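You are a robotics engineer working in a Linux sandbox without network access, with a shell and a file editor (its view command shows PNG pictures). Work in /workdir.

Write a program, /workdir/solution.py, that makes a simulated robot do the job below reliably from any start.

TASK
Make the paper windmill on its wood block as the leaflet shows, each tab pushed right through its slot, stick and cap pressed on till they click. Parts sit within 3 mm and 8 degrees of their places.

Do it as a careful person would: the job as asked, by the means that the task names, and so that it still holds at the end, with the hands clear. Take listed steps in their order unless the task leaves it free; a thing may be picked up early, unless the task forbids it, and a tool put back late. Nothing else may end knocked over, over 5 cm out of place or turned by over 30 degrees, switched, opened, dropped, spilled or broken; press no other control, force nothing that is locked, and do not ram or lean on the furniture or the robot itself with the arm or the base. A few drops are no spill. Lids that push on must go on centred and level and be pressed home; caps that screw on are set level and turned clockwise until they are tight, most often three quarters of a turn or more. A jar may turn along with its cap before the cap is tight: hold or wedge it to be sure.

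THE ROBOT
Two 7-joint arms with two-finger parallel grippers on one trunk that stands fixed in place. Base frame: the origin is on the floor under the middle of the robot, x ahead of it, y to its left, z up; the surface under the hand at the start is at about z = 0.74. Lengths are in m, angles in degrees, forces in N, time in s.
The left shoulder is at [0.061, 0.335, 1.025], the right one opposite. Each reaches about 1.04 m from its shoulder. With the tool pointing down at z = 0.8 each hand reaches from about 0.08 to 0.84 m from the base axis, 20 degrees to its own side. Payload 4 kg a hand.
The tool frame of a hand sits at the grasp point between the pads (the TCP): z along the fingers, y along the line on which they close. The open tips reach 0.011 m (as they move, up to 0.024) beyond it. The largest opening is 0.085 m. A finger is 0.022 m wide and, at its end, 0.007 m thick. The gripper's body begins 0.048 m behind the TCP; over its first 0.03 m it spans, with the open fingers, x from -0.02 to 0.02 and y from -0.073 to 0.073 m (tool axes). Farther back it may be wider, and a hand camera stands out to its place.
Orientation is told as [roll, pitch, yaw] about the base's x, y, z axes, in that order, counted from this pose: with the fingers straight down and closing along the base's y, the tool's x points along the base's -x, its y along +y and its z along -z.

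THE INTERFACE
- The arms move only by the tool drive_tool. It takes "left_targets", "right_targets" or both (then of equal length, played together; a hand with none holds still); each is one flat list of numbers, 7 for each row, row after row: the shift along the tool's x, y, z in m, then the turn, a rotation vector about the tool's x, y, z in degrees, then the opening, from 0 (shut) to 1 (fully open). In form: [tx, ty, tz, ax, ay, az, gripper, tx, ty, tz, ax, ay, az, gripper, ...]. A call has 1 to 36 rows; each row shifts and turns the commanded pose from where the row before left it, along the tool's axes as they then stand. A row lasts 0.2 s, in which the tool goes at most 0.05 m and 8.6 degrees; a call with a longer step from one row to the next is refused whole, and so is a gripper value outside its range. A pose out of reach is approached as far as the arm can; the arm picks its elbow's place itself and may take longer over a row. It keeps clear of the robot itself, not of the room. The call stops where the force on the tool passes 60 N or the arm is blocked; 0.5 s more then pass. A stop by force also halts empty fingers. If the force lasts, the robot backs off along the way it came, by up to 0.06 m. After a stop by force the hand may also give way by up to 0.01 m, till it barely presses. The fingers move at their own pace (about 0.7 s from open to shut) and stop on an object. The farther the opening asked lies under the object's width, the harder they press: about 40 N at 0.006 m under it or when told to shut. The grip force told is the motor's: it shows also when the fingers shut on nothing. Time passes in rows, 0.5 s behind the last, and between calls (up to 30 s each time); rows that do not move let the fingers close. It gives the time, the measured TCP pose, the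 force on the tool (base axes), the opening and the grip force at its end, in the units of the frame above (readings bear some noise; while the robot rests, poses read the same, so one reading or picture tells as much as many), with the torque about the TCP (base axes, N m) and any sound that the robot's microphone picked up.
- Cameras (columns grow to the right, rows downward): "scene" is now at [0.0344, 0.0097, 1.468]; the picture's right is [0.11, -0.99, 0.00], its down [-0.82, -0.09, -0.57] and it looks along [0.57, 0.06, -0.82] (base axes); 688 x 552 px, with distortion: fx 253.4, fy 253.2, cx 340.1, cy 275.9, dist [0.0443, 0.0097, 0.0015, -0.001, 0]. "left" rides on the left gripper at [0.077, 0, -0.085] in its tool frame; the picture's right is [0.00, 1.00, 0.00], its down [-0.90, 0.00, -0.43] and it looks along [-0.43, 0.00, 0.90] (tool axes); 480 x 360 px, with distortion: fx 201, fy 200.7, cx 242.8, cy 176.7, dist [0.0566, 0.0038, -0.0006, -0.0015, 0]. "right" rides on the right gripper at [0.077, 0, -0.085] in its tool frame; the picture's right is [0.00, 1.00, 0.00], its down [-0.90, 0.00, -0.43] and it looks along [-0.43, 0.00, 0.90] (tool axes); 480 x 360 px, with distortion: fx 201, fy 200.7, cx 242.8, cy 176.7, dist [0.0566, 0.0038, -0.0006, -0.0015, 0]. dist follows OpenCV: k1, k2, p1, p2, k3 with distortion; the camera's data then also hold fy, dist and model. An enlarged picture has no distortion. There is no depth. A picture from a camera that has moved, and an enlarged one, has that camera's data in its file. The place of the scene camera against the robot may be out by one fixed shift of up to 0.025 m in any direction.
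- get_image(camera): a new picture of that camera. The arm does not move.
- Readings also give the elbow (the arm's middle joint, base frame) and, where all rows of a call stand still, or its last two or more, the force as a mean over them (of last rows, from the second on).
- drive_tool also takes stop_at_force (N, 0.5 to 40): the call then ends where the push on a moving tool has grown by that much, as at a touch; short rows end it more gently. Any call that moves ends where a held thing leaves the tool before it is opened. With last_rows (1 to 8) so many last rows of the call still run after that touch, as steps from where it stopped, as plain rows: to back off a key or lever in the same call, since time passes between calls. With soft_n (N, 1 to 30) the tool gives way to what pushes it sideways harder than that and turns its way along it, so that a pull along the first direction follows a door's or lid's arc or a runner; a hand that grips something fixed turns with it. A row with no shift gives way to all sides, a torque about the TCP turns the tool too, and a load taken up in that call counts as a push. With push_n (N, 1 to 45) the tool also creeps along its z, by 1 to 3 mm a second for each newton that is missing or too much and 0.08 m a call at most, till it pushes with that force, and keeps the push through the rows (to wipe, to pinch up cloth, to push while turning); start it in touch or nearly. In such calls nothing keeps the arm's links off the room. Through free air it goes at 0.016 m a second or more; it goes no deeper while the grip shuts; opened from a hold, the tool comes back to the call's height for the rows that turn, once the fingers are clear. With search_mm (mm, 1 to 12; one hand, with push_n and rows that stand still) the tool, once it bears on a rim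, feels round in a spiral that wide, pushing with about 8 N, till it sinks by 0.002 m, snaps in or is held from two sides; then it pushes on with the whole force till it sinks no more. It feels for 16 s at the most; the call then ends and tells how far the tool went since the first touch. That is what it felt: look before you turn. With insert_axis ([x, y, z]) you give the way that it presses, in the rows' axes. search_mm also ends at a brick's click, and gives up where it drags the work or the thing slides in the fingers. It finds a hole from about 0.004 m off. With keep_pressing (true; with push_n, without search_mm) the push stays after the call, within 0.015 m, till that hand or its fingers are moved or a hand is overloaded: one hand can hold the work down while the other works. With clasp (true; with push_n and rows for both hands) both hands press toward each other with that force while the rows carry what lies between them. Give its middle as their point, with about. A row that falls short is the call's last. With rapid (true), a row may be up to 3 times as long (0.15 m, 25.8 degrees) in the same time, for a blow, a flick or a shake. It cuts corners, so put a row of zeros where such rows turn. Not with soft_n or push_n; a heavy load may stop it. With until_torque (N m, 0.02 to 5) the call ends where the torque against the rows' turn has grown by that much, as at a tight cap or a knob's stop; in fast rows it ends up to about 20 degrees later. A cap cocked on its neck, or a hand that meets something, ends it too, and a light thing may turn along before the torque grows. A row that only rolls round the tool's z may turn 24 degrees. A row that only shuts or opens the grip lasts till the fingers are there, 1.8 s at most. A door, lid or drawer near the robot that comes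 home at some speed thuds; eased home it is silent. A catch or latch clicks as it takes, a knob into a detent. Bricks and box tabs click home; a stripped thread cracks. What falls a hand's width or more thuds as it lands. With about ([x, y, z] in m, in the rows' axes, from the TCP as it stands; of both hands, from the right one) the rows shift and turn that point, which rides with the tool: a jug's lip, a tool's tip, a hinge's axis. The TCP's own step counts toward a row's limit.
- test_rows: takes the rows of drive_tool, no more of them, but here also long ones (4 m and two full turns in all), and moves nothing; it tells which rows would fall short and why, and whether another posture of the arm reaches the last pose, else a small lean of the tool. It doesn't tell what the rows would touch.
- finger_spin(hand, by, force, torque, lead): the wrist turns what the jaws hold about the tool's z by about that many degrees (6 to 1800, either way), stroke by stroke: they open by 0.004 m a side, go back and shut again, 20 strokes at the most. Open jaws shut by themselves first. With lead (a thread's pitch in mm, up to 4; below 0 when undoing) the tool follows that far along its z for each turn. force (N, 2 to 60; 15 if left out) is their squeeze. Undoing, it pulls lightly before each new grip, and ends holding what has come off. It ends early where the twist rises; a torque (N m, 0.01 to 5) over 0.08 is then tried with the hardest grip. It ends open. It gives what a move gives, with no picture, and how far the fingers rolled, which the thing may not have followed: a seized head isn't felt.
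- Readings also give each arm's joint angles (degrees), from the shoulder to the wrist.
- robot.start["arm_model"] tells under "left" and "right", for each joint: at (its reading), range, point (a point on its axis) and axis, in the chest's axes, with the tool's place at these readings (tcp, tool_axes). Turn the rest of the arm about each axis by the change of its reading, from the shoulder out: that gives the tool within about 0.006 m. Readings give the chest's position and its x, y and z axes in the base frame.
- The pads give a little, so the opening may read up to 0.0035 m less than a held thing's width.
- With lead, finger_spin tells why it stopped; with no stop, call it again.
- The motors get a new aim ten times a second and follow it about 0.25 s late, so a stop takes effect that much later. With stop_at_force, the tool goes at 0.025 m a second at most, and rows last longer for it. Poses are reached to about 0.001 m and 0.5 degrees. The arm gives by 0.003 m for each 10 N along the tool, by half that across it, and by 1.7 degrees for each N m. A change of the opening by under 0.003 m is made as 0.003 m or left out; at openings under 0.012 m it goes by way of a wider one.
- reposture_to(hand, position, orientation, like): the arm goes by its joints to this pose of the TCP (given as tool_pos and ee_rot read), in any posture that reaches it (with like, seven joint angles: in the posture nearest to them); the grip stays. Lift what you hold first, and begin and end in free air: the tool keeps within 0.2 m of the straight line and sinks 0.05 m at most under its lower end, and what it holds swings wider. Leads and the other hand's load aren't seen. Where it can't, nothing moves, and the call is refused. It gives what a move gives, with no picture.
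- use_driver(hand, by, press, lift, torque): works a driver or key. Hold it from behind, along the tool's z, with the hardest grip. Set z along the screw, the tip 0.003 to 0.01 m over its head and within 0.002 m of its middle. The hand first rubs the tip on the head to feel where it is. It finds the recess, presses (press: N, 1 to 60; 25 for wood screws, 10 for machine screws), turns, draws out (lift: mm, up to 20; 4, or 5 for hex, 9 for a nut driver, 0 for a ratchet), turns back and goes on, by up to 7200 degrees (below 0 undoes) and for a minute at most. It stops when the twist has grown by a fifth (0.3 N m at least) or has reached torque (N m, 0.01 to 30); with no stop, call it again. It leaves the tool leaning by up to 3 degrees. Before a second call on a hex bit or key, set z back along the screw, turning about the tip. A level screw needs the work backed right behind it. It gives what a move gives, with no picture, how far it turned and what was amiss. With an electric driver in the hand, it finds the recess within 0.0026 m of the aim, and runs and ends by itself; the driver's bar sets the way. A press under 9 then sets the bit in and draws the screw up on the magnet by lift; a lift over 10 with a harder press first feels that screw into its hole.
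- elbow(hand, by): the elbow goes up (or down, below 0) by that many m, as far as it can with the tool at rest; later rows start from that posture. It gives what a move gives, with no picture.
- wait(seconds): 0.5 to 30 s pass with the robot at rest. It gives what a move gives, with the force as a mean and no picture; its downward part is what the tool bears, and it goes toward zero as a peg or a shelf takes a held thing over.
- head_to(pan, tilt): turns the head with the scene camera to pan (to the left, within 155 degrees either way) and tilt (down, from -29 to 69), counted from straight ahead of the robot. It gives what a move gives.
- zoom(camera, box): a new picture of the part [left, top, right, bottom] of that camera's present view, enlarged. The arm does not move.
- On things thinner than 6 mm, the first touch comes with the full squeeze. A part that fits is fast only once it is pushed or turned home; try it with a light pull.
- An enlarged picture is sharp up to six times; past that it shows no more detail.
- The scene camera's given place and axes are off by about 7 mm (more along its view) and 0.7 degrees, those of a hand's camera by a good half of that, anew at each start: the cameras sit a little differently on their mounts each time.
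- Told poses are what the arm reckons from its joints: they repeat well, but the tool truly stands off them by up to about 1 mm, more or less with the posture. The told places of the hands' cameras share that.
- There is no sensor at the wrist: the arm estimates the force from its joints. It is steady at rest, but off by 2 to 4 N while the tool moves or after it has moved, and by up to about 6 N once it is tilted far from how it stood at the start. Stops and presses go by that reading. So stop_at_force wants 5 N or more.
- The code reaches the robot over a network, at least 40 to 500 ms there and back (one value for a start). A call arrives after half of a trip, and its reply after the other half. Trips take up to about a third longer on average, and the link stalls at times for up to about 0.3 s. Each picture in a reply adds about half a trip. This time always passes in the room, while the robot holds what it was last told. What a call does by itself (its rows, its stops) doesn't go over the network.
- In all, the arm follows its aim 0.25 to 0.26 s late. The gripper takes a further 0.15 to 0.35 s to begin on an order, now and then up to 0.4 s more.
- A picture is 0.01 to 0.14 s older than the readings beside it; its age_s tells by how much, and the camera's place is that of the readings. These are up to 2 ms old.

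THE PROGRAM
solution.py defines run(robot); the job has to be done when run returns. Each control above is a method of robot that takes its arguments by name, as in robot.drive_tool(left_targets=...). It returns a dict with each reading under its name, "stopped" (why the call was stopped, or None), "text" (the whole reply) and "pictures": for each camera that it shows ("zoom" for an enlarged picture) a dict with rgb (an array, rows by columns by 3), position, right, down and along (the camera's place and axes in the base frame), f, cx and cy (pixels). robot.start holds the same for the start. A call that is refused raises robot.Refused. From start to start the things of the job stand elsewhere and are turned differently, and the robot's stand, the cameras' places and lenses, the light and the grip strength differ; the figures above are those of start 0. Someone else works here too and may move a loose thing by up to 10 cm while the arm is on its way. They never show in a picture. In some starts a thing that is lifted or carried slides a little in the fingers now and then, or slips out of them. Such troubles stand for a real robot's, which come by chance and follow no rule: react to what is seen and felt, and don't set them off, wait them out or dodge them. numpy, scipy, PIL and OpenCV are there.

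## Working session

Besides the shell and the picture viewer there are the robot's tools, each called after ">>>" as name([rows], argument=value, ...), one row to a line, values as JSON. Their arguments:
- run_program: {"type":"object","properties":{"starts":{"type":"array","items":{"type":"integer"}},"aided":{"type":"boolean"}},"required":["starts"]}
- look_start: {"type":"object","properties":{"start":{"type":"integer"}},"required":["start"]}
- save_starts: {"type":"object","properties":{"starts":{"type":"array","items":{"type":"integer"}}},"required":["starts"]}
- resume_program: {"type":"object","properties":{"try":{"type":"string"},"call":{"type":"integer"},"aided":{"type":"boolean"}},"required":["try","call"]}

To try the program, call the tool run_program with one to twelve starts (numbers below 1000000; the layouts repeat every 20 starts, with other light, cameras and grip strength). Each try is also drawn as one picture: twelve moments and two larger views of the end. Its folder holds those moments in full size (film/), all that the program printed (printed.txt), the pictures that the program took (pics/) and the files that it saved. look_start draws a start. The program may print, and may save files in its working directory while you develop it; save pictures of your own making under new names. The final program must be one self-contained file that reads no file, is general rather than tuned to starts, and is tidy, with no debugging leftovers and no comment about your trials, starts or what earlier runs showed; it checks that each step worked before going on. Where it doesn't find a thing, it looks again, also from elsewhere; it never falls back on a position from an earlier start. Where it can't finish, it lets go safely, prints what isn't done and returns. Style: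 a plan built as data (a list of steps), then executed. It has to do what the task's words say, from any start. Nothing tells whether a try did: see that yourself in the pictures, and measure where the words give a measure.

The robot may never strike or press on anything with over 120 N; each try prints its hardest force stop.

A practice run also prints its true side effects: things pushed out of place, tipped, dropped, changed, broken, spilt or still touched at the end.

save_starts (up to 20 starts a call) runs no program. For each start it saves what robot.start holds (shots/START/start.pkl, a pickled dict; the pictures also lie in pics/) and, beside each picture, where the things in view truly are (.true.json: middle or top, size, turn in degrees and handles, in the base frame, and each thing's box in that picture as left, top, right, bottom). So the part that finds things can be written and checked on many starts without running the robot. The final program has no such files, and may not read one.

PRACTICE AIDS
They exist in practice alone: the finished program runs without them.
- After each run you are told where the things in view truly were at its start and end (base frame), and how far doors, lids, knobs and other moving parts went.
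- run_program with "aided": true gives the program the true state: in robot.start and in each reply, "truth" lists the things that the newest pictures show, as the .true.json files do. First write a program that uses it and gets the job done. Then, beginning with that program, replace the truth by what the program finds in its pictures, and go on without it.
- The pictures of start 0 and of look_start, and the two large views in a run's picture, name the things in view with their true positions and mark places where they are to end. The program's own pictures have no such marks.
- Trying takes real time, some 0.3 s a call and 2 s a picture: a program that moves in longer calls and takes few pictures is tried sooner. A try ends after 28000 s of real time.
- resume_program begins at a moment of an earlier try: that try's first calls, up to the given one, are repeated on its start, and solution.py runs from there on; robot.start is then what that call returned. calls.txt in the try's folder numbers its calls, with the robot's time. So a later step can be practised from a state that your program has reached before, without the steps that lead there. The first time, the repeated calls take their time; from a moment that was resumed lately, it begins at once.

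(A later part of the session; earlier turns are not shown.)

```bash
cd /workdir && wc -l src/*.py && cat dev/final.sh && cat dev/mk.sh && cat dev/t1.py && cat dev/x13.py && cat dev/x14.py
```

```text
   15 src/a_head.py
  521 src/b_core.py
  346 src/c_vision.py
  444 src/d_job.py
  130 src/e_card.py
  310 src/f_fold.py
   69 src/z_plan.py
 1835 total
#!/bin/bash
# final.sh -> solution.py without any debug lines
cd /workdir
cat src/*.py | grep -vE '^\s*(note\(|hinges\(|job\.now = )' > solution.py
python3 dev/lint.py solution.py; python3 -c "compile(open('/workdir/solution.py').read(),'s','exec')"
grep -nE 'note\(|hinges\(|truth|job\.now' solution.py; wc -l solution.py
#!/bin/bash
# mk.sh TAIL [job.pkl|-] [FIRST] [LAST] -> solution.py with debug hooks
cd /workdir
cat src/*.py dev/dbg.py > solution.py
if [ -f "$2" ]; then echo "BLOB='$(base64 -w0 $2)'" >> solution.py; else echo "BLOB=None" >> solution.py; fi
echo "FIRST,LAST=${3:-0},${4:-99}" >> solution.py
cat $1 >> solution.py
python3 -m pyflakes solution.py 2>/dev/null | grep -v 'imported but' ; python3 -c "compile(open('/workdir/solution.py').read(),'s','exec')"
import traceback
_perform=perform
def run(robot):
    job=load_job(robot,BLOB) if BLOB else Job(robot)
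    for i in range(FIRST,min(LAST,len(PLAN)-1)+1):
        TAG[0]='s%d'%i
        try: ok=perform(job,PLAN[i])
        except Exception: print(traceback.format_exc()[-700:]); return
        if not ok: print('NOT DONE',PLAN[i].what); return
        save_job(job,'s%d'%i)
    print('FINISHED')
def run(robot):
    robot.start.update(pickle.loads(base64.b64decode(START)))
    job=Job(robot); L=job.left; L.gap=28
    job.card=level_frame(vec(425,15,776),-45); job.board=level_frame(vec(425,15,776),0); L.joints.left_bound=455
    def rep(t): print(t,L.pose.tip.round(),L.reading('ee_rot'),L.angles.round(),L.reading('elbow'),'room',round(L.joints.room_on_left(L.angles)))
    rep('start')
    go=L.go
    def g(*p,**k):
        tr=L.joints.follow(L.angles,p); print('go',len(p),'foreseen',[round(L.joints.room_on_left(q)) for q in tr],tr[-1].round())
        try: go(*p,**k)
        finally: rep('after')
    L.go=g
    next(job.surveys())
# practice drops of the stick while the hand moves; then pictures of it
import traceback
_inner=Link.call
def arm_drop(job,side,ymax):
    hand=getattr(job,side); done=[0]
    def call(self,control,**a):
        key=side+'_targets'
        if control=='drive_tool' and key in a and hand.taken_at is not None and not done[0]:
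            rows=np.array(a[key]).reshape(-1,7); p,R=hand.tcp,hand.rot
            for r,row in enumerate(rows):
                p=p+R@row[:3]*1000; R=R@turned(row[3:6])
                if p[1]-job.board.origin[1]<ymax and p[2]>job.board.origin[2]+35: break
            else: return _inner(self,control,**a)
            done[0]=1; rows=rows[:r+4].copy(); rows[r:,6]=0.4
            a[key]=[float(x) for x in rows.ravel()]; reply=_inner(self,control,**a); hand.grip(hand.gap)
            print('DROP row',r,round(ymax))
            return {**reply,'stopped':'stopped in row %d: the held thing left the tool'%r}
        return _inner(self,control,**a)
    Link.call=call
def run(robot):
    job=Job(robot); rng=np.random.default_rng(int(abs(robot.start['left_tool_pos'][0])*1e4)+int(abs(robot.start['right_tool_pos'][1])*1e4))
    TAG[0]='s0'; perform(job,PLAN[0]); arm_drop(job,'left',rng.uniform(130,185) if rng.random()<0.7 else rng.uniform(-130,-40))
    try: set_stick(job)
    except Failed: let_go(job,[job.left])
    save_job(job,'drop'); print('call',_count[0]); TAG[0]='survey'
    next(job.surveys()); t=truth(job.link,'pinned stick')
    if t is None: job.look_down(job.left,within(job.board,0,-150),attitude(100,25),150,300); t=truth(job.link,'pinned stick')
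    mid=1000*np.array(t['middle']); print(mid-job.board.origin,{k:v for k,v in t.items() if k in('turn','tilt','size')})
    TAG[0]='close'; job.look_down(job.left,mid,attitude(PLACING_AZIMUTH,25),85,240)
```

```bash
cd /workdir && cat src/a_head.py src/b_core.py
```

```text
"""Build the paper windmill on its wood block, in the order of the leaflet.

Lengths are in millimetres, angles in degrees and forces in newtons, in the robot's base frame unless said otherwise.
"""
import re
from collections import namedtuple
from functools import lru_cache
from itertools import product

import cv2
import numpy as np
from scipy import ndimage
from scipy.optimize import least_squares, minimize
from scipy.spatial.transform import Rotation


# ---------------------------------------------------------------- geometry

UP = np.array([0.0, 0.0, 1.0])
DOWNWARD = np.diag([-1.0, 1.0, -1.0])

# A hand's pose: the point midway between the fingertips, the tool's axes as columns, and the opening.
Pose = namedtuple("Pose", "tip rot gap")
# A thing's place: a point of it and its axes as columns.
Frame = namedtuple("Frame", "origin axes")
Box = namedtuple("Box", "frame half")


class Failed(Exception):
    """A step did not work."""


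def vec(*values):
    return np.array(values, float)


def unit(v):
    return v / np.linalg.norm(v)


def polar(angle):
    return vec(np.cos(np.radians(angle)), np.sin(np.radians(angle)))


def heading(azimuth):
    return np.append(polar(azimuth), 0.0)


def azimuth_of(v):
    return np.degrees(np.arctan2(v[1], v[0]))


def wrap(angle, period=360.0):
    return (angle + period / 2) % period - period / 2


def turned(rotvec):
    return Rotation.from_rotvec(rotvec, degrees=True).as_matrix()


def rotvec_of(matrix):
    return Rotation.from_matrix(matrix).as_rotvec(degrees=True)


def flat(v):
    return vec(v[0], v[1], 0.0)


def at_height(v, z):
    return vec(v[0], v[1], z)


def attitude(azimuth, lean, camera=180.0):
    """Tool axes of a hand whose wrist leans towards `azimuth`; its camera is `camera` degrees round from there."""
    return turned(heading(azimuth + 90) * lean) @ turned(UP * (azimuth + camera + 180)) @ DOWNWARD


def swing_and_twist(rot):
    """Split tool axes into the lean from the vertical and the roll of the wrist."""
    axis = np.cross(UP, -rot[:, 2])
    size = np.linalg.norm(axis)
    swing = axis / max(size, 1e-9) * np.degrees(np.arctan2(size, -rot[2, 2]))
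    return swing, azimuth_of((turned(-swing) @ rot @ DOWNWARD)[:, 0])


def between(a, b, count, laps=0):
    """`count` even steps from pose a to pose b; the wrist rolls the short way plus so many full laps."""
    (swing0, twist0), (swing1, twist1) = swing_and_twist(a.rot), swing_and_twist(b.rot)
    roll = wrap(twist1 - twist0) + 360 * laps
    return [Pose(a.tip + s * (b.tip - a.tip),
                 turned(swing0 + s * (swing1 - swing0)) @ turned(UP * (twist0 + s * roll)) @ DOWNWARD,
                 a.gap + s * (b.gap - a.gap)) for s in np.arange(1, count + 1) / count]


def subdivided(start, poses, step, turn, laps=0):
    """The poses with enough in between that none is over `step` mm and `turn` degrees from the one before."""
    fine = []
    for before, after in zip([start, *poses], poses):
        probe = [before, *between(before, after, 12, laps)]
        need = max(max(np.linalg.norm(b.tip - a.tip) / step, np.linalg.norm(tcp_of(b) - tcp_of(a)) / 47,
                       np.linalg.norm(rotvec_of(a.rot.T @ b.rot)) / turn) for a, b in zip(probe, probe[1:]))
        fine += between(before, after, max(1, int(np.ceil(12 * need - 0.02))), laps)
    return fine


def finger_reach(gap):
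    """How far the fingertips stand beyond the TCP."""
    return np.sqrt(57.15 ** 2 - (gap / 2 - 5.2) ** 2) - 32.6


def tcp_of(pose):
    return pose.tip - pose.rot[:, 2] * finger_reach(pose.gap)


def shifted(pose, by):
    return pose._replace(tip=pose.tip + by)


def drawn_back(pose, by):
    return shifted(pose, -by * pose.rot[:, 2])


def opened(pose, gap):
    """The same hand with another opening."""
    return Pose(tcp_of(pose) + pose.rot[:, 2] * finger_reach(gap), pose.rot, gap)


def level_frame(origin, azimuth):
    return Frame(origin, turned(UP * azimuth))


def within(frame, u, v, z=0.0):
    return frame.origin + frame.axes @ vec(u, v, z)


def relative(frame, points):
    return (points - frame.origin) @ frame.axes


def facing(frame):
    return azimuth_of(frame.axes[:, 0])


def carried(thing, before, after):
    """Where a held thing is once the hand has gone from one pose to another."""
    turn = after.rot @ before.rot.T
    return Frame(after.tip + turn @ (thing.origin - before.tip), turn @ thing.axes)


def carrying(pose, thing, goal):
    """The pose that brings a thing, held in the given pose, to `goal`."""
    turn = goal.axes @ thing.axes.T
    return Pose(goal.origin + turn @ (pose.tip - thing.origin), turn @ pose.rot, pose.gap)


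def outline(pose):
    """Points on the surface of the fingers, the gripper's body and its camera."""
    finger = [(0, 0), (7, 0), (0, 6), (13, 7), (0, 13), (13, 14), (0, 21), (13, 22), (0, 30), (16, 32), (30, 44), (42, 62)]
    points = [(x, side * (pose.gap / 2 + out), -back) for side in (-1, 1) for x in (-11, -4, 4, 11) for out, back in finger]
    points += product((-20, 20), np.linspace(-73, 73, 9), (-72, -88, -102))
    points += [(*42 * polar(angle), -back) for angle in range(0, 360, 30) for back in range(102, 320, 24)]
    points += product((-55, 65, 82, 100), (-22, 0, 22), (-104, -125, -145))
    return pose.tip + np.array(points) @ pose.rot.T


def clearance(pose, boxes):
    """The least distance from the hand to any of the boxes; below 0 where they overlap."""
    points, least = outline(pose), np.inf
    for box in boxes:
        beyond = np.abs(relative(box.frame, points)) - box.half
        least = min(least, (np.linalg.norm(np.maximum(beyond, 0), axis=1) + np.minimum(beyond.max(1), 0)).min())
    return least


# ---------------------------------------------------------------- the robot

class View:
    """A picture with the place of its camera; `mount` corrects that place by a shift and a turn in tool axes."""

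    def __init__(self, picture, tool=np.eye(3), mount=np.zeros(6)):
        self.picture, self.tool, self.mount = picture, tool, mount
        self.rgb = picture["rgb"]
        self.origin = 1000 * np.asarray(picture["position"]) + tool @ mount[:3]
        self.axes = turned(tool @ mount[3:]) @ np.column_stack([picture[k] for k in ("right", "down", "along")])
        self.matrix = np.array([[picture["f"], 0, picture["cx"]],
                                [0, picture.get("fy", picture["f"]), picture["cy"]], [0, 0, 1.0]])
        self.lens = np.asarray(picture.get("dist", np.zeros(5)), float)

    def remounted(self, mount):
        return View(self.picture, self.tool, mount)

    def project(self, points):
        local = (np.asarray(points) - self.origin) @ self.axes
        x, y = (local[..., i] / np.maximum(local[..., 2], 1e-3) for i in (0, 1))
        k1, k2, p1, p2, k3 = self.lens
        r2 = x * x + y * y
        radial = 1 + r2 * (k1 + r2 * (k2 + r2 * k3))
        bent = np.stack([x * radial + 2 * p1 * x * y + p2 * (r2 + 2 * x * x),
                         y * radial + 2 * p2 * x * y + p1 * (r2 + 2 * y * y)], -1)
        return bent * np.diag(self.matrix)[:2] + self.matrix[:2, 2]

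    def towards(self, point, z):
        """Where the line of sight through `point` meets the level z."""
        sight = point - self.origin
        return self.origin + sight * (z - self.origin[2]) / sight[2]

    def plan(self, centre, half, grain, axes=np.eye(3)):
        return Plan(self, centre, half, grain, axes)


class Plan:
    """A picture redrawn to scale on a plane: columns run along axes[:, 0], rows along axes[:, 1]."""

    def __init__(self, view, centre, half, grain, axes):
        self.centre, self.grain, self.axes = centre, grain, axes
        self.middle = np.round(np.broadcast_to(half, 2) / grain).astype(int)
        self.x, self.y = np.meshgrid(*(np.arange(-n, n + 1) * grain for n in self.middle))
        pixels = view.project(centre + self.x[..., None] * axes[:, 0] + self.y[..., None] * axes[:, 1])
        pixels = np.clip(pixels, -10, 1e4).astype(np.float32)
        self.rgb = cv2.remap(view.rgb.astype(np.float32), pixels, None, cv2.INTER_LINEAR, borderMode=cv2.BORDER_REPLICATE)
        self.seen = ((pixels >= 0) & (pixels <= np.array(view.rgb.shape[1::-1]) - 1)).all(-1)

    def point(self, column, row):
        return self.centre + self.axes[:, :2] @ ((vec(column, row) - self.middle) * self.grain)


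class Link:
    """The robot's controls, with its latest readings and the clicks it has heard."""

    def __init__(self, robot):
        self.robot, self.readings, self.clicks = robot, dict(robot.start), 0

    def call(self, control, **arguments):
        try:
            reply = getattr(self.robot, control)(**arguments)
        except self.robot.Refused as refusal:
            raise Failed(f"{control} was refused: {refusal}") from None
        self.readings.update(reply)
        heard = " ".join(line for line in reply["text"].splitlines() if line.startswith("heard"))
        self.clicks += heard.count("click") + heard.count("snap")
        return reply


STEADY_ENOUGH = 0.16


class Joints:
    """Kinematics of one arm, to foresee how well it follows a path."""

    def __init__(self, start, side):
        model, chest = start["arm_model"][side], np.array(start["chest position"])
        self.home, self.limits = np.array(model["at"]), np.array(model["range"])
        self.points, self.axes = 1000 * (np.array(model["point"]) + chest), np.array(model["axis"])
        self.tcp, self.rot = 1000 * (np.array(model["tcp"]) + chest), np.array(model["tool_axes"]).T
        self.left_bound = np.inf

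    def forward(self, angles):
        rot, shift, points, axes = np.eye(3), np.zeros(3), [], []
        for point, axis, turn in zip(self.points, self.axes, turned(self.axes * (angles - self.home)[:, None])):
            points.append(rot @ point + shift)
            axes.append(rot @ axis)
            shift, rot = shift + rot @ (point - turn @ point), rot @ turn
        return rot @ self.tcp + shift, rot @ self.rot, np.array(points), np.array(axes)

    def jacobian(self, angles):
        tcp, _, points, axes = self.forward(angles)
        return np.r_[np.cross(axes, tcp - points).T / 300, axes.T]

    def steadiness(self, angles):
        """How far a posture is from a straight wrist or another singular one, in which the arm neither moves nor feels well."""
        return min(np.linalg.svd(self.jacobian(angles), compute_uv=False)[-1], abs(angles[5]) / 140)

    def swings(self, angles, pose):
        """Other postures for the same pose, with the elbow swung either way; the nearest come first."""
        sides = []
        for sign in (1, -1):
            track, way = [angles], sign * np.linalg.svd(self.jacobian(angles))[2][-1]
            for _ in range(16):
                spare = np.linalg.svd(self.jacobian(track[-1]))[2][-1]
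                way = spare * np.sign(spare @ way)
                track += self.follow(track[-1] + 9 * way, [pose])
            sides.append(track[1:])
        return [posture for pair in zip(*sides) for posture in pair]

    def room(self, angles):
        """How far, in degrees, a posture is from the joints' limits, a stretched elbow and the bound on the left."""
        to_limits = np.minimum(angles - self.limits[:, 0], self.limits[:, 1] - angles) - vec(10, 0, 10, 0, 15, 0, 10)
        return min(to_limits.min(), angles[3] - 15, self.room_on_left(angles) / 3)

    def room_on_left(self, angles):
        return self.left_bound - self.forward(angles)[2][3:, 1].max()

    def follow(self, angles, poses, elbow_up=False):
        """The joint angles at each of the poses, as they come with least motion; cut short at a pose out of reach."""
        track = []
        for pose in poses:
            goal = tcp_of(pose)
            for attempt in range(10):
                tcp, rot, points, axes = self.forward(angles)
                error = np.r_[(goal - tcp) / 300, np.radians(rotvec_of(pose.rot @ rot.T))]
                if attempt and np.linalg.norm(error) < 0.004:
                    break
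                jacobian = self.jacobian(angles)
                inverse = jacobian.T @ np.linalg.inv(jacobian @ jacobian.T + 1e-3 * np.eye(6))
                lift = np.r_[np.cross(axes[:3], points[3] - points[:3])[:, 2], 0, 0, 0, 0] / 1500 * (elbow_up and attempt == 0)
                angles = angles + np.clip(np.degrees(inverse @ (error - jacobian @ lift) + lift), -20, 20)
            else:
                break
            track.append(angles)
        return track

    def rooms_along(self, angles, poses, elbow_up=False):
        """The room at each of the poses; the way out of a tight start is not counted."""
        rooms = np.array([self.room(q) for q in self.follow(angles, poses, elbow_up)] + [-180.0] * len(poses))[:len(poses)]
        leaving = np.logical_and.accumulate(rooms[:-1] > self.room(angles) - 2)
        return np.r_[np.where(leaving, np.maximum(rooms[:-1], 20), rooms[:-1]), rooms[-1]]

    def posture(self, goal):
        """The plain elbow-up posture for a pose, or None where it is out of reach."""
        wrist = tcp_of(goal) - 310 * goal.rot[:, 2] - self.points[1]
        angles = vec(azimuth_of(wrist) * self.axes[0, 2], 25, 0, 85, 0, 70, 0)
        tcp, rot = self.forward(angles)[:2]
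        poses = between(Pose(tcp, rot, 85.0), goal, 10)
        track = self.follow(angles, poses, elbow_up=True)
        if len(track) < len(poses):
            return None
        plain = wrap(track[-1])
        flipped = wrap(plain * vec(1, 1, 1, 1, 1, -1, 1) + vec(0, 0, 0, 0, 180, 0, 180))
        return plain if self.room(plain) > min(10, self.room(flipped)) else flipped

    def ease(self, *poses):
        """The least room that the plain postures for these poses have."""
        postures = [self.posture(pose) for pose in poses]
        return min(-180.0 if q is None else self.room(q) for q in postures)


class Hand:
    """One arm with its gripper and camera."""

    def __init__(self, link, side):
        self.link, self.side = link, side
        self.mount = np.zeros(6)
        self.gap, self.taken_at, self.pressing = 85.0, None, False
        self.joints = Joints(link.robot.start, side)

    def reading(self, name):
        return np.array(self.link.readings[f"{self.side}_{name}"], float)

    @property
    def tcp(self):
        return 1000 * self.reading("tool_pos")

    @property
    def rot(self):
        return Rotation.from_euler("xyz", self.reading("ee_rot"), degrees=True).as_matrix() @ DOWNWARD

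    @property
    def angles(self):
        return self.reading("joint angles")

    @property
    def width(self):
        return 1000 * float(self.reading("grip_width"))

    @property
    def pose(self):
        return Pose(self.tcp + self.rot[:, 2] * finger_reach(self.gap), self.rot, self.gap)

    def move(self, *poses, step=45.0, turn=8.0, **options):
        """Drive through the poses in straight lines; returns why the move was stopped, or None."""
        ahead, self.pressing = subdivided(self.pose, poses, step, turn), False
        while ahead:
            rows, tcp, rot = [], self.tcp, self.rot
            for pose in ahead[:36]:
                rows += [*(rot.T @ (tcp_of(pose) - tcp) / 1000), *rotvec_of(rot.T @ pose.rot), pose.gap / 85]
                tcp, rot, self.gap = tcp_of(pose), pose.rot, pose.gap
            stopped = self.link.call("drive_tool", **{f"{self.side}_targets": [float(x) for x in rows]}, **options)["stopped"]
            # Fingers that were only touching something come off it with a stop that means nothing.
            brushed = stopped and self.taken_at is None and re.search(r"row (\d+).*held thing left", stopped)
            if stopped and not brushed:
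                return stopped
            ahead = ahead[int(brushed[1]) if brushed else 36:]
            ahead[:1] = subdivided(self.pose, ahead[:1], 47, 8.4)
        return None

    def go(self, *poses, **options):
        """Drive through the poses, which lie in free air."""
        stopped = self.move(*poses, **options)
        if stopped:
            raise Failed(f"the {self.side} hand was stopped on its way: {stopped}")

    def settle(self, goal):
        """Go to a pose nearby and come to rest there."""
        self.go(goal, goal)
        if not self.is_at(goal, 1.3):
            self.go(goal, goal)

    def feel(self, goal, force=12.0, step=1.0):
        """Creep towards `goal`; tells whether the hand touched something."""
        return self.move(goal, step=step, stop_at_force=force) is not None

    def bear_down(self, goal, step=1.0):
        """Go slowly to `goal`, which the arm's give makes a gentle push; returns how far the hand stays above it."""
        self.go(goal, goal, step=step)
        return self.pose.tip[2] - goal.tip[2]

    def press(self, force):
        """Press straight down, and go on pressing until this hand is moved."""
        reply = self.link.call("drive_tool", **{f"{self.side}_targets": ([0.0] * 6 + [self.gap / 85]) * 8},
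                               push_n=force, insert_axis=(-self.rot[2]).tolist())
        self.pressing = not reply["stopped"]

    def ease_off(self):
        self.press(1)
        self.pressing = False

    def grip(self, gap):
        self.link.call("drive_tool", **{f"{self.side}_targets": [0.0] * 6 + [gap / 85]})
        self.gap = gap

    def take(self, gap, width, what):
        """Shut the fingers on a thing of that width, and remember where it came from."""
        self.grip(gap)
        self.taken_at = self.pose
        if not self.holds(width):
            raise Failed(f"the fingers missed {what}")

    def holds(self, width):
        return abs(self.width - width) < 3.5

    def release(self, gap):
        self.grip(gap)
        self.taken_at = None

    def rise(self, by, step=12.0):
        self.go(shifted(self.pose, UP * by), step=step)

    def ways(self, start, goal):
        """Ways from pose to pose, the wrist rolling either way: direct, and with an empty hand also by way of the upright."""
        for laps in (0, 1, -1):
            yield subdivided(start, [goal], 45, 8, laps), 0
            half = between(start, goal, 2, laps)[0]
            out = flat(half.tip - self.joints.points[1])
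            upright = Pose(half.tip + unit(out) * (np.clip(np.linalg.norm(out), 400, 600) - np.linalg.norm(out)),
                           turned(-swing_and_twist(half.rot)[0]) @ half.rot, half.gap)
            roll = wrap(swing_and_twist(goal.rot)[1] - swing_and_twist(start.rot)[1]) + 360 * laps
            if abs(roll) < 350 and self.taken_at is None:
                yield subdivided(start, [upright, goal], 45, 8), 8

    def travel(self, goal, height=-np.inf):
        """Go up to `height`, across and down to `goal`, raising the elbow where the arm runs out of room."""
        if self.is_at(goal, 1.5) and self.gap == goal.gap:
            return
        up, over = (pose._replace(tip=at_height(pose.tip, max(height, pose.tip[2]))) for pose in (self.pose, goal))
        rise = subdivided(self.pose, [up], 45, 8) if height > self.pose.tip[2] + 2 else []
        sink = subdivided(over, [goal, goal], 45, 8)
        enough = np.clip(self.joints.ease(goal) - 5, -2, 8)
        rated = [(min(self.joints.rooms_along(self.angles, rise + way + sink, True).min(), 20) - len(way) / 4 - cost, way)
                 for way, cost in self.ways(up, over)]
        ahead, raised = rise + max(rated, key=lambda rating: rating[0])[1] + sink, False
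        while ahead:
            easy = np.logical_and.accumulate(self.joints.rooms_along(self.angles, ahead) > enough).sum()
            # An elbow that swings out may go twice as far as foreseen, so one stretch uses only part of its room.
            spare = np.array([self.joints.room_on_left(q) for q in [self.angles, *self.joints.follow(self.angles, ahead[:24])]])
            stretch = max(3, np.logical_and.accumulate(spare[1:] >= 0.6 * spare[0]).sum())
            count = len(ahead) if easy == len(ahead) <= stretch else min(easy - 3, stretch)
            if count > 0:
                self.go(*ahead[:count], step=47, turn=8.4)
                ahead, raised = ahead[count:], False
            elif raised:
                break
            else:
                self.link.call("elbow", hand=self.side, by=0.2)
                raised = True
        if not self.is_at(goal):
            self.rearrange(goal, height)

    def is_at(self, pose, within_mm=4.0):
        turn = np.linalg.norm(rotvec_of(self.rot @ pose.rot.T))
        return np.linalg.norm(self.pose.tip - pose.tip) < within_mm and turn < within_mm / 2

    def rearrange(self, goal, height):
        """Go to `goal` by the joints, which gets the arm out of an awkward posture."""
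        up, over = (pose._replace(tip=at_height(pose.tip, max(height + 50, pose.tip[2])), gap=self.gap) for pose in (self.pose, goal))
        like = self.joints.posture(over)
        if like is None:
            raise Failed(f"a pose is out of the {self.side} hand's reach")
        self.move(up)
        self.reposture(over, like)
        self.move(goal, goal)
        if not self.is_at(goal):
            raise Failed(f"the {self.side} hand did not get to where it was sent")

    def reposture(self, pose, like):
        self.link.call("reposture_to", hand=self.side, position=(tcp_of(pose) / 1000).tolist(), like=like.tolist(),
                       orientation=Rotation.from_matrix(pose.rot @ DOWNWARD).as_euler("xyz", degrees=True).tolist())

    def brace_for(self, *poses):
        """Swing the elbow, if need be, so that the arm passes no singular posture on its way through these poses."""
        joints, ahead = self.joints, subdivided(self.pose, poses, 30, 4)

        def merit(angles):
            track = joints.follow(angles, ahead)
            if len(track) < len(ahead) or min(map(joints.room, track)) < 5:
                return 0.0
            return min(STEADY_ENOUGH, *map(joints.steadiness, track))

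        present = self.angles
        best = max([present, *joints.swings(present, self.pose)], key=merit)
        note("brace", present, merit(present), best, merit(best))
        if best is not present:
            self.reposture(self.pose, best)

    def snap(self):
        return View(self.link.call("get_image", camera=self.side)["pictures"][self.side], self.rot, self.mount)

    def look(self, centre, radius):
        """An enlarged picture of the ball of that radius round `centre`."""
        eye, axes = self.eye(self.pose)
        lens = self.link.robot.start["pictures"][self.side]
        local = (centre - eye) @ axes
        middle = local[:2] / local[2] * lens["f"] + vec(lens["cx"], lens["cy"])
        half = np.clip(lens["f"] * radius * np.linalg.norm(local) / local[2] ** 2, 30, 180) * vec(4 / 3, 1)
        middle = np.clip(middle, half, vec(480, 360) - half)
        box = np.round(np.r_[middle - half, middle + half]).astype(int).tolist()
        return View(self.link.call("zoom", camera=self.side, box=box)["pictures"]["zoom"], self.rot, self.mount)

    def eye(self, pose):
        """The place and axes of the camera with the hand in that pose."""
        axes = np.column_stack([(0, 1, 0), (-0.903, 0, -0.43), (-0.43, 0, 0.903)])
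        return tcp_of(pose) + pose.rot @ (vec(77, 0, -85) + self.mount[:3]), pose.rot @ axes

    def viewpoint(self, eye, rot, gap=85.0):
        """The pose with these tool axes that puts the camera at `eye`."""
        pose = Pose(np.zeros(3), rot, gap)
        return shifted(pose, eye - self.eye(pose)[0])
```

```bash
cd /workdir && cat src/c_vision.py
```

```text
# ---------------------------------------------------------------- the kit

# The card, in its own axes: u runs from the middle along the cut of a vane, v is a quarter turn on.
SLOT_AT, SLOT_HALF = (20.0, 10.7), (4.6, 8.1)
CHECKER_CORNERS = [(23.5, 23.5), (23.45, 70.3), (70.4, 23.5)]
VANE_HINGE, VANE_LENGTH, CARD_THICK, CARD_CORNER, CHECKER = 43.8, 35.9, 1.0, 139.5, 46.9
# Regions of it, by their least and greatest (u, v), and the angle of a vane whose tab is right through.
STRIP, TIP, SHUT_ANGLE = ((5, -41), (125, -3)), ((82, 3), (122, 58)), 80.0

# The stick, along its length from the middle, and the handle, along its length from the end with the pegs.
STICK_HALF, STICK_THICK, STICK_HOLES, STICK_PIN, PIN_LENGTH = (74.6, 9.0), 2.3, (18.0, 58.0), -61.75, 34.7
PIN_WIDTH = 4.0
HANDLE_PEG = 11.7

# The board's fixtures, from the middle of the card on its pad: middle, half sizes and azimuth.
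BOARD_TOP, TABLE_TOP, BLOCK_TOP, RAIL_TOP = -25.0, -36.0, 15.0, -12.7
FIXTURES = [((0, -120, -30.5), (170, 420, 5.5), 0), ((0, 0, -13), (52, 52, 12), 45), ((0, -300, -5), (24, 85, 20), 0),
            ((-54, 165, -19), (4, 20, 6), 0), ((49.5, 165, -19), (4, 20, 6), 0),
            ((0, 240, -21), (2, 2, 5), 0), ((-70, 240, -21), (2, 2, 5), 0)]

# `bare` is how much of a part's foot the fingers leave free.
Kind = namedtuple("Kind", "name width height bare")
BEAD, CAP = Kind("bead", 18.0, 12.0, 2.0), Kind("cap", 16.0, 18.0, 4.0)
# How high above the stick the second bead and the cap come to rest.
BEAD_REST, CAP_REST = BEAD.height + CARD_THICK, 2 * BEAD.height + CARD_THICK

# A bead or the cap as seen: its middle, and whether it is "upright", "upside down" or "lying" along an azimuth.
Part = namedtuple("Part", "kind middle stance azimuth")


def quarter_turned(frame, quarters):
    return Frame(frame.origin, frame.axes @ turned(UP * 90 * quarters))


def ridge_of(vane_angle):
    """Where the hinge between a vane and its tip is, as (u, z)."""
    return vec(VANE_HINGE, 0) + VANE_LENGTH * polar(vane_angle)


def tip_plane(vane, vane_angle, tip_angle):
    """The frame of a tip with both hinges at these angles; its points keep the (u, v) that they have on the flat card."""
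    slope = vane_angle + tip_angle
    u, z = ridge_of(vane_angle) - (VANE_HINGE + VANE_LENGTH) * polar(slope)
    return Frame(within(vane, u, 0, z), vane.axes @ turned(vec(0, -slope, 0)))


def turned_nearest(card, azimuth):
    """The same card, counted from the vane that points most nearly that way."""
    return quarter_turned(card, round(wrap(azimuth - facing(card)) / 90))


# ---------------------------------------------------------------- finding things in pictures

def grid(half, grain):
    n = np.round(np.broadcast_to(half, 2) / grain).astype(int)
    return np.meshgrid(np.arange(-n[0], n[0] + 1) * grain, np.arange(-n[1], n[1] + 1) * grain)


def soft(depth, grain):
    """A shape from how deep each point lies inside it, with edges one grain wide."""
    return np.clip(0.5 + depth / grain, 0, 1)


def peak(before, top, after):
    return (before - after) / (2 * (before - 2 * top + after) - 1e-9)


def match(view, frame, shape, half, channel, slack, grain, either_sign=False):
    """Slide a shape over the frame's plane by up to `slack`; returns its best place and the correlation there."""
    plan = view.plan(frame.origin, np.add(half, slack), grain, frame.axes)
    pattern = soft(shape(*grid(half, grain)), grain).astype(np.float32)
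    if not plan.seen.any():
        return frame.origin, 0.0
    image = np.where(plan.seen, channel(plan.rgb), np.median(channel(plan.rgb)[plan.seen]))
    image = image + 1e-3 * (np.indices(image.shape).sum(0) % 2)
    scores = cv2.matchTemplate(image.astype(np.float32), pattern, cv2.TM_CCOEFF_NORMED)
    scores = np.abs(scores) if either_sign else scores
    row, column = np.unravel_index(scores.argmax(), scores.shape)
    if not (0 < row < scores.shape[0] - 1 and 0 < column < scores.shape[1] - 1):
        return frame.origin, 0.0
    place = plan.point(column + peak(*scores[row, column - 1:column + 2]) + pattern.shape[1] // 2,
                       row + peak(*scores[row - 1:row + 2, column]) + pattern.shape[0] // 2)
    return place, scores[row, column]


def search(view, near, azimuths, shape, half, channel, slack, grain):
    """The best level frame for a shape among these azimuths, and the correlation there."""
    found = [match(view, level_frame(near, a), shape, half, channel, slack, grain) for a in azimuths]
    scores = [score for _, score in found]
    best = int(np.argmax(scores))
    fine = peak(*scores[best - 1:best + 2]) * (azimuths[1] - azimuths[0]) if 0 < best < len(scores) - 1 else 0
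    return level_frame(found[best][0], azimuths[best] + fine), scores[best]


def ink(rgb):
    """1 where the picture is much less blue than the card, 0 on the card."""
    return np.clip((0.75 - rgb[..., 2] / max(np.percentile(rgb[..., 2], 80), 1)) / 0.35, 0, 1)


def red_ink(rgb):
    return np.clip((rgb[..., 0] - rgb[..., 2]) / (rgb[..., 0] + rgb[..., 2] + 10) / 0.3, 0, 1)


def brightness(rgb):
    return rgb[..., 0] / 255


def pale(rgb):
    """1 on pale wood, 0 on the board and on dark wood."""
    return np.clip((rgb[..., 1] / max(np.percentile(rgb[..., 1], 90), 1) - 0.5) / 0.3, 0, 1)


def warmth(rgb):
    """Greater on pale wood than on the card or the board."""
    r, g, b = np.moveaxis(rgb, -1, 0) + 1
    return np.clip((g / r - 0.7) / 0.15, 0, 1) * (0.12 + (r - b) / (r + b))


def greenness(rgb):
    return rgb[..., 1] / 255


def unshaded(rgb):
    """Greenness against that of the surroundings, so that small dark spots show and shadows do not."""
    return rgb[..., 1] / (ndimage.grey_closing(rgb[..., 1], size=71) + 1)


def colour_of(kind, rgb):
    """Above 0 where the picture has the colour of a bead or of the cap."""
    r, g, b = np.moveaxis(rgb, -1, 0)
    if kind is BEAD:
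        return np.minimum((b - g) / (b + g + 15) - 0.12, (b - r) / (b + r + 15) - 0.1)
    return np.minimum((g - b) / (g + b + 15) - 0.42, g / (r + 15) - 0.5)


def slot_shape(u, v):
    return np.minimum(SLOT_HALF[0] - np.abs(u), SLOT_HALF[1] - np.abs(v))


def corner_shape(u, v):
    return np.abs(u) - np.abs(v)


def hub_shape(x, y):
    return np.max([slot_shape(u - SLOT_AT[0], v - SLOT_AT[1]) for u, v in ((x, y), (y, -x), (-x, -y), (-y, x))], 0)


def stick_shape(x, y):
    return STICK_HALF[1] - np.hypot(np.maximum(np.abs(x) - STICK_HALF[0] + STICK_HALF[1], 0), y)


def hole_shape(x, y):
    return np.hypot(x, y) - 2.2


def find_hub(view, near, slack):
    """The card's frame from its four slots, sought on the level of `near`; its turn is known up to quarter turns."""
    card, score = max((search(view, near, np.arange(0, 90, 4.5), hub_shape, 28, channel, slack, 0.8) for channel in (ink, red_ink)),
                      key=lambda found: found[1])
    return card if score > 0.5 else None


def card_marks(view, card, slack):
    """The slots and checker corners that are in view: their places on the card and in the picture."""
    marks = []
    for quarter, spot in product(range(4), [SLOT_AT, *CHECKER_CORNERS]):
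        axes = quarter_turned(card, quarter).axes
        frame = Frame(within(Frame(card.origin, axes), *spot), axes)
        if not view.plan(frame.origin, 8, 8, axes).seen.all():
            continue
        point, score = (match(view, frame, slot_shape, np.add(SLOT_HALF, 2.5), ink, slack, 0.25) if spot == SLOT_AT else
                        match(view, frame, corner_shape, 5.5, brightness, slack, 0.25, either_sign=True))
        if score > 0.75:
            marks.append((turned(UP * 90 * quarter) @ vec(*spot, 0), view.project(point)))
    return marks


def fit_card(views, guesses, calibrate=False, level=True):
    """The card's frame from pictures of it, and with `calibrate` also how the camera sits on its hand."""
    card, mount = guesses[0], views[0].mount

    def unpack(x):
        return Frame(card.origin + x[:3], turned(x[3:6] * vec(not level, not level, 1)) @ card.axes), mount + x[6:] * calibrate

    def misfit(x):
        frame, seat = unpack(x)
        errors = []
        for view, seen in zip(views, marks):
            points = frame.origin + np.array([spot for spot, _ in seen]) @ frame.axes.T
            scale = np.linalg.norm(frame.origin - view.origin) / view.matrix[0, 0]
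            errors += list((view.remounted(seat).project(points) - np.array([pixel for _, pixel in seen])).ravel() * scale)
        return np.r_[errors, x * 1e-3]

    for slack in (4.5, 2.0):
        marks = [card_marks(view, guess, slack) for view, guess in zip(views, guesses)]
        if min(map(len, marks)) < 4:
            raise Failed("too little of the card is in view")
        fit = least_squares(misfit, np.zeros(12), loss="soft_l1", f_scale=0.3)
        card, mount = unpack(fit.x)
        views, guesses = [view.remounted(mount) for view in views], [card] * len(views)
    if np.median(np.abs(fit.fun[:-12])) > 0.6:
        raise Failed("the pictures of the card do not agree")
    return card, mount


@lru_cache(maxsize=None)
def checker_pairs(region, reach):
    """Pairs of points on the card that mirror each other in an edge of its pattern; the first ones are all of one shade."""
    pairs = []
    for line, along, off, side in product(range(-1, 4), np.arange(-70, 140, 3.0), np.linspace(reach / 5, reach, 4), (1, -1)):
        shade = np.sin(np.pi * along / CHECKER) * (-1) ** line
        across = line * CHECKER + np.sign(shade) * vec(off, -off) * np.sqrt(2)
        pair = np.column_stack([across + along, side * (across - along)]) / 2
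        if abs(shade) > 0.15 and (region[0] < pair).all() and (pair < region[1]).all() and np.abs(pair).sum(1).max() < CARD_CORNER - 3:
            pairs.append(pair)
    return np.array(pairs)


def chequered(view, frame, region, reach):
    """How well a region of the card shows its pattern if it lies in that frame: 1, or -1 with the shades swapped."""
    pixels = view.project(frame.origin + checker_pairs(region, reach) @ frame.axes[:, :2].T)
    one, other = ndimage.map_coordinates(view.rgb[..., 0], pixels.T[::-1], float, order=1, cval=np.nan)
    return np.nan_to_num(np.tanh((one - other) / (one + other + 10) / 0.04)).mean()


def strips_seen(view, card, reach):
    """The same for the four strips that never fold; a quarter turn swaps their shades."""
    return np.mean([chequered(view, quarter_turned(card, quarter), STRIP, reach) * (-1) ** quarter for quarter in range(4)])


def find_wheel(view, guess, shade):
    """The frame of the card on the pin, flat or folded and perhaps a little tilted, within a quarter turn of `guess`."""
    def frame(x):
        return Frame(guess.origin + flat(x), turned(flat(x[2:])) @ turned(UP * (facing(guess) + x[4])))

    def misfit(x, reach=2):
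        return -shade * strips_seen(view, frame(x), reach)

    def fit(tilt):
        x = min((vec(0, 0, *tilt, turn) for turn in range(-90, 90, 2)), key=lambda x: misfit(x, 6))
        for reach in (6, 2):
            simplex = x + np.r_[np.zeros((1, 5)), np.eye(5)] * reach / 3
            x = minimize(misfit, x, (reach,), "Nelder-Mead", options={"initial_simplex": simplex, "xatol": 0.05, "fatol": 0.01}).x
        return x

    best = min(map(fit, ((0, 0), (3, 0), (-3, 0), (0, 3), (0, -3))), key=misfit)
    note("wheel", best, -misfit(best))
    return frame(best) if misfit(best) < -0.28 else None


def fold_angle(view, vane):
    """The angle of a vane whose tab is in its slot, from where its tip is seen; 0 if the tip is not seen there."""
    angles = np.arange(66.0, 89.0)
    scores = np.array([abs(chequered(view, tip_plane(vane, a, 149.3 - 0.52 * (a - SHUT_ANGLE)), TIP, 2.5)) for a in angles])
    return angles[scores > scores.max() - 0.04].mean() if scores.max() > 0.75 else 0.0


def fold_angles(view, wheel):
    return np.array([fold_angle(view, quarter_turned(wheel, number)) for number in range(4)])


def stands_creased(view, vane):
    """Whether the vane and its tip both stand up, ready to be rolled into the slot."""
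    note("creased", *max((abs(chequered(view, tip_plane(vane, *angles), TIP, 4)), angles) for angles in product(range(34, 62, 2), range(34, 112, 3))))
    return any(abs(chequered(view, tip_plane(vane, *angles), TIP, 4)) > 0.9 for angles in product(range(34, 62, 2), range(34, 112, 3)))


def find_holes(view, guess, slack, either_way=False):
    """The stick's frame, on its top face, from its two holes; their spacing tells how far away it is."""
    guesses = [guess, quarter_turned(guess, 2)] if either_way else [guess]
    for (channel, least), stick in product(((greenness, 0.7), (unshaded, 0.78), (warmth, 0.7)), guesses):
        found = [match(view, Frame(within(stick, x, 0), stick.axes), hole_shape, 4.5, channel, slack, 0.1) for x in STICK_HOLES]
        (near, far), scores = zip(*found)
        scale = (STICK_HOLES[1] - STICK_HOLES[0]) / np.linalg.norm(far - near)
        if min(scores) > least and abs(scale - 1) < 0.15:
            near, far = (view.origin + (hole - view.origin) * scale for hole in (near, far))
            return level_frame(near - unit(far - near) * STICK_HOLES[0], azimuth_of(far - near))
    return None


def stick_outlines(view, near, slack):
    """Frames, known up to a half turn, of what looks like the stick within `slack` of `near`."""
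    for channel in (warmth, pale):
        stick, score = search(view, near, np.arange(0, 180, 3.0), stick_shape, np.add(STICK_HALF, 6), channel, slack, 1.2)
        if score > 0.55:
            yield stick


def edge(view, frame, u, v, towards, reach, lanes):
    """Near (u, v), where the picture brightens most on a way that runs at the angle `towards` in the frame."""
    plan = view.plan(within(frame, u, v), (reach, lanes[1]), 0.1, frame.axes @ turned(UP * towards))
    profile = greenness(plan.rgb)[np.abs(plan.y[:, 0]) >= lanes[0]].mean(0)
    return plan.point(np.argmax(ndimage.gaussian_filter1d(profile, 4, order=1, mode="nearest")), plan.middle[1])


def find_handle(view, guess):
    """The frame of the handle's top at its end with the pegs; x runs along the handle."""
    def shape(x, y):
        return np.minimum(x + 12, 5 - np.abs(y))

    frame, score = search(view, within(guess, 12, 0), facing(guess) + np.arange(-15, 16, 3.0), shape, (24, 10), greenness, 30, 0.8)
    frame = Frame(edge(view, frame, -12, 0, 0, 20, (2.6, 4.2)), frame.axes)
    near, far = ((edge(view, frame, u, -5, 90, 2.5, (0, 4)) + edge(view, frame, u, 5, -90, 2.5, (0, 4))) / 2 for u in (5, 60))
    frame = level_frame(near, azimuth_of(far - near))
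    return Frame(edge(view, frame, -5, 0, 0, 3, (2.6, 4.2)), frame.axes) if score > 0.7 else None


def find_pin(view, stick):
    """The foot of the pin, from the round end of the stick beside it."""
    def shape(x, y):
        return stick_shape(x + STICK_PIN, y)

    pin, score = match(view, Frame(within(stick, STICK_PIN, 0), stick.axes), shape, (16, 13), greenness, 5, 0.15)
    return pin if score > 0.7 else None


def blobs(view, kind, near, half, grain):
    """Patches with the colour and about the size of a bead or the cap, as (middle, mask, plan), nearest first."""
    plan = view.plan(near, half, grain)
    mask = ndimage.binary_opening((colour_of(kind, plan.rgb) > 0) & plan.seen, iterations=max(1, int(0.8 / grain)))
    labels, count = ndimage.label(mask)
    found = []
    for label in range(1, count + 1):
        points = np.argwhere(labels == label)[:, ::-1]
        if 60 < len(points) * grain ** 2 < 1200:
            hull = cv2.fillConvexPoly(np.zeros(mask.shape, np.uint8), cv2.convexHull(points), 1) > 0
            found.append((plan.point(*ndimage.center_of_mass(hull)[::-1]), hull, plan))
    return sorted(found, key=lambda blob: np.linalg.norm(blob[0] - near))


def describe(view, kind, middle):
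    """How a bead or the cap stands, from a picture taken straight above it."""
    found = blobs(view, kind, middle, 20, 0.15)
    if not found:
        return None
    _, hull, plan = found[0]
    points = np.argwhere(hull)[:, ::-1].astype(np.float32)
    if hull.sum() > 0.87 * np.pi * cv2.minEnclosingCircle(points)[1] ** 2:
        row, column = ndimage.center_of_mass(hull)
        radius = np.hypot(plan.x - plan.x[0, int(column)], plan.y - plan.y[int(row), 0])
        holed = np.median(plan.rgb[radius < 1.2].sum(-1)) < 0.6 * np.median(plan.rgb[abs(radius - 5) < 1].sum(-1))
        return Part(kind, middle, "upside down" if kind is CAP and holed else "upright", 0.0)
    _, (length, breadth), azimuth = cv2.minAreaRect(points)
    return Part(kind, middle, "lying", azimuth if (length > breadth) == (kind.height > kind.width) else azimuth + 90)
```

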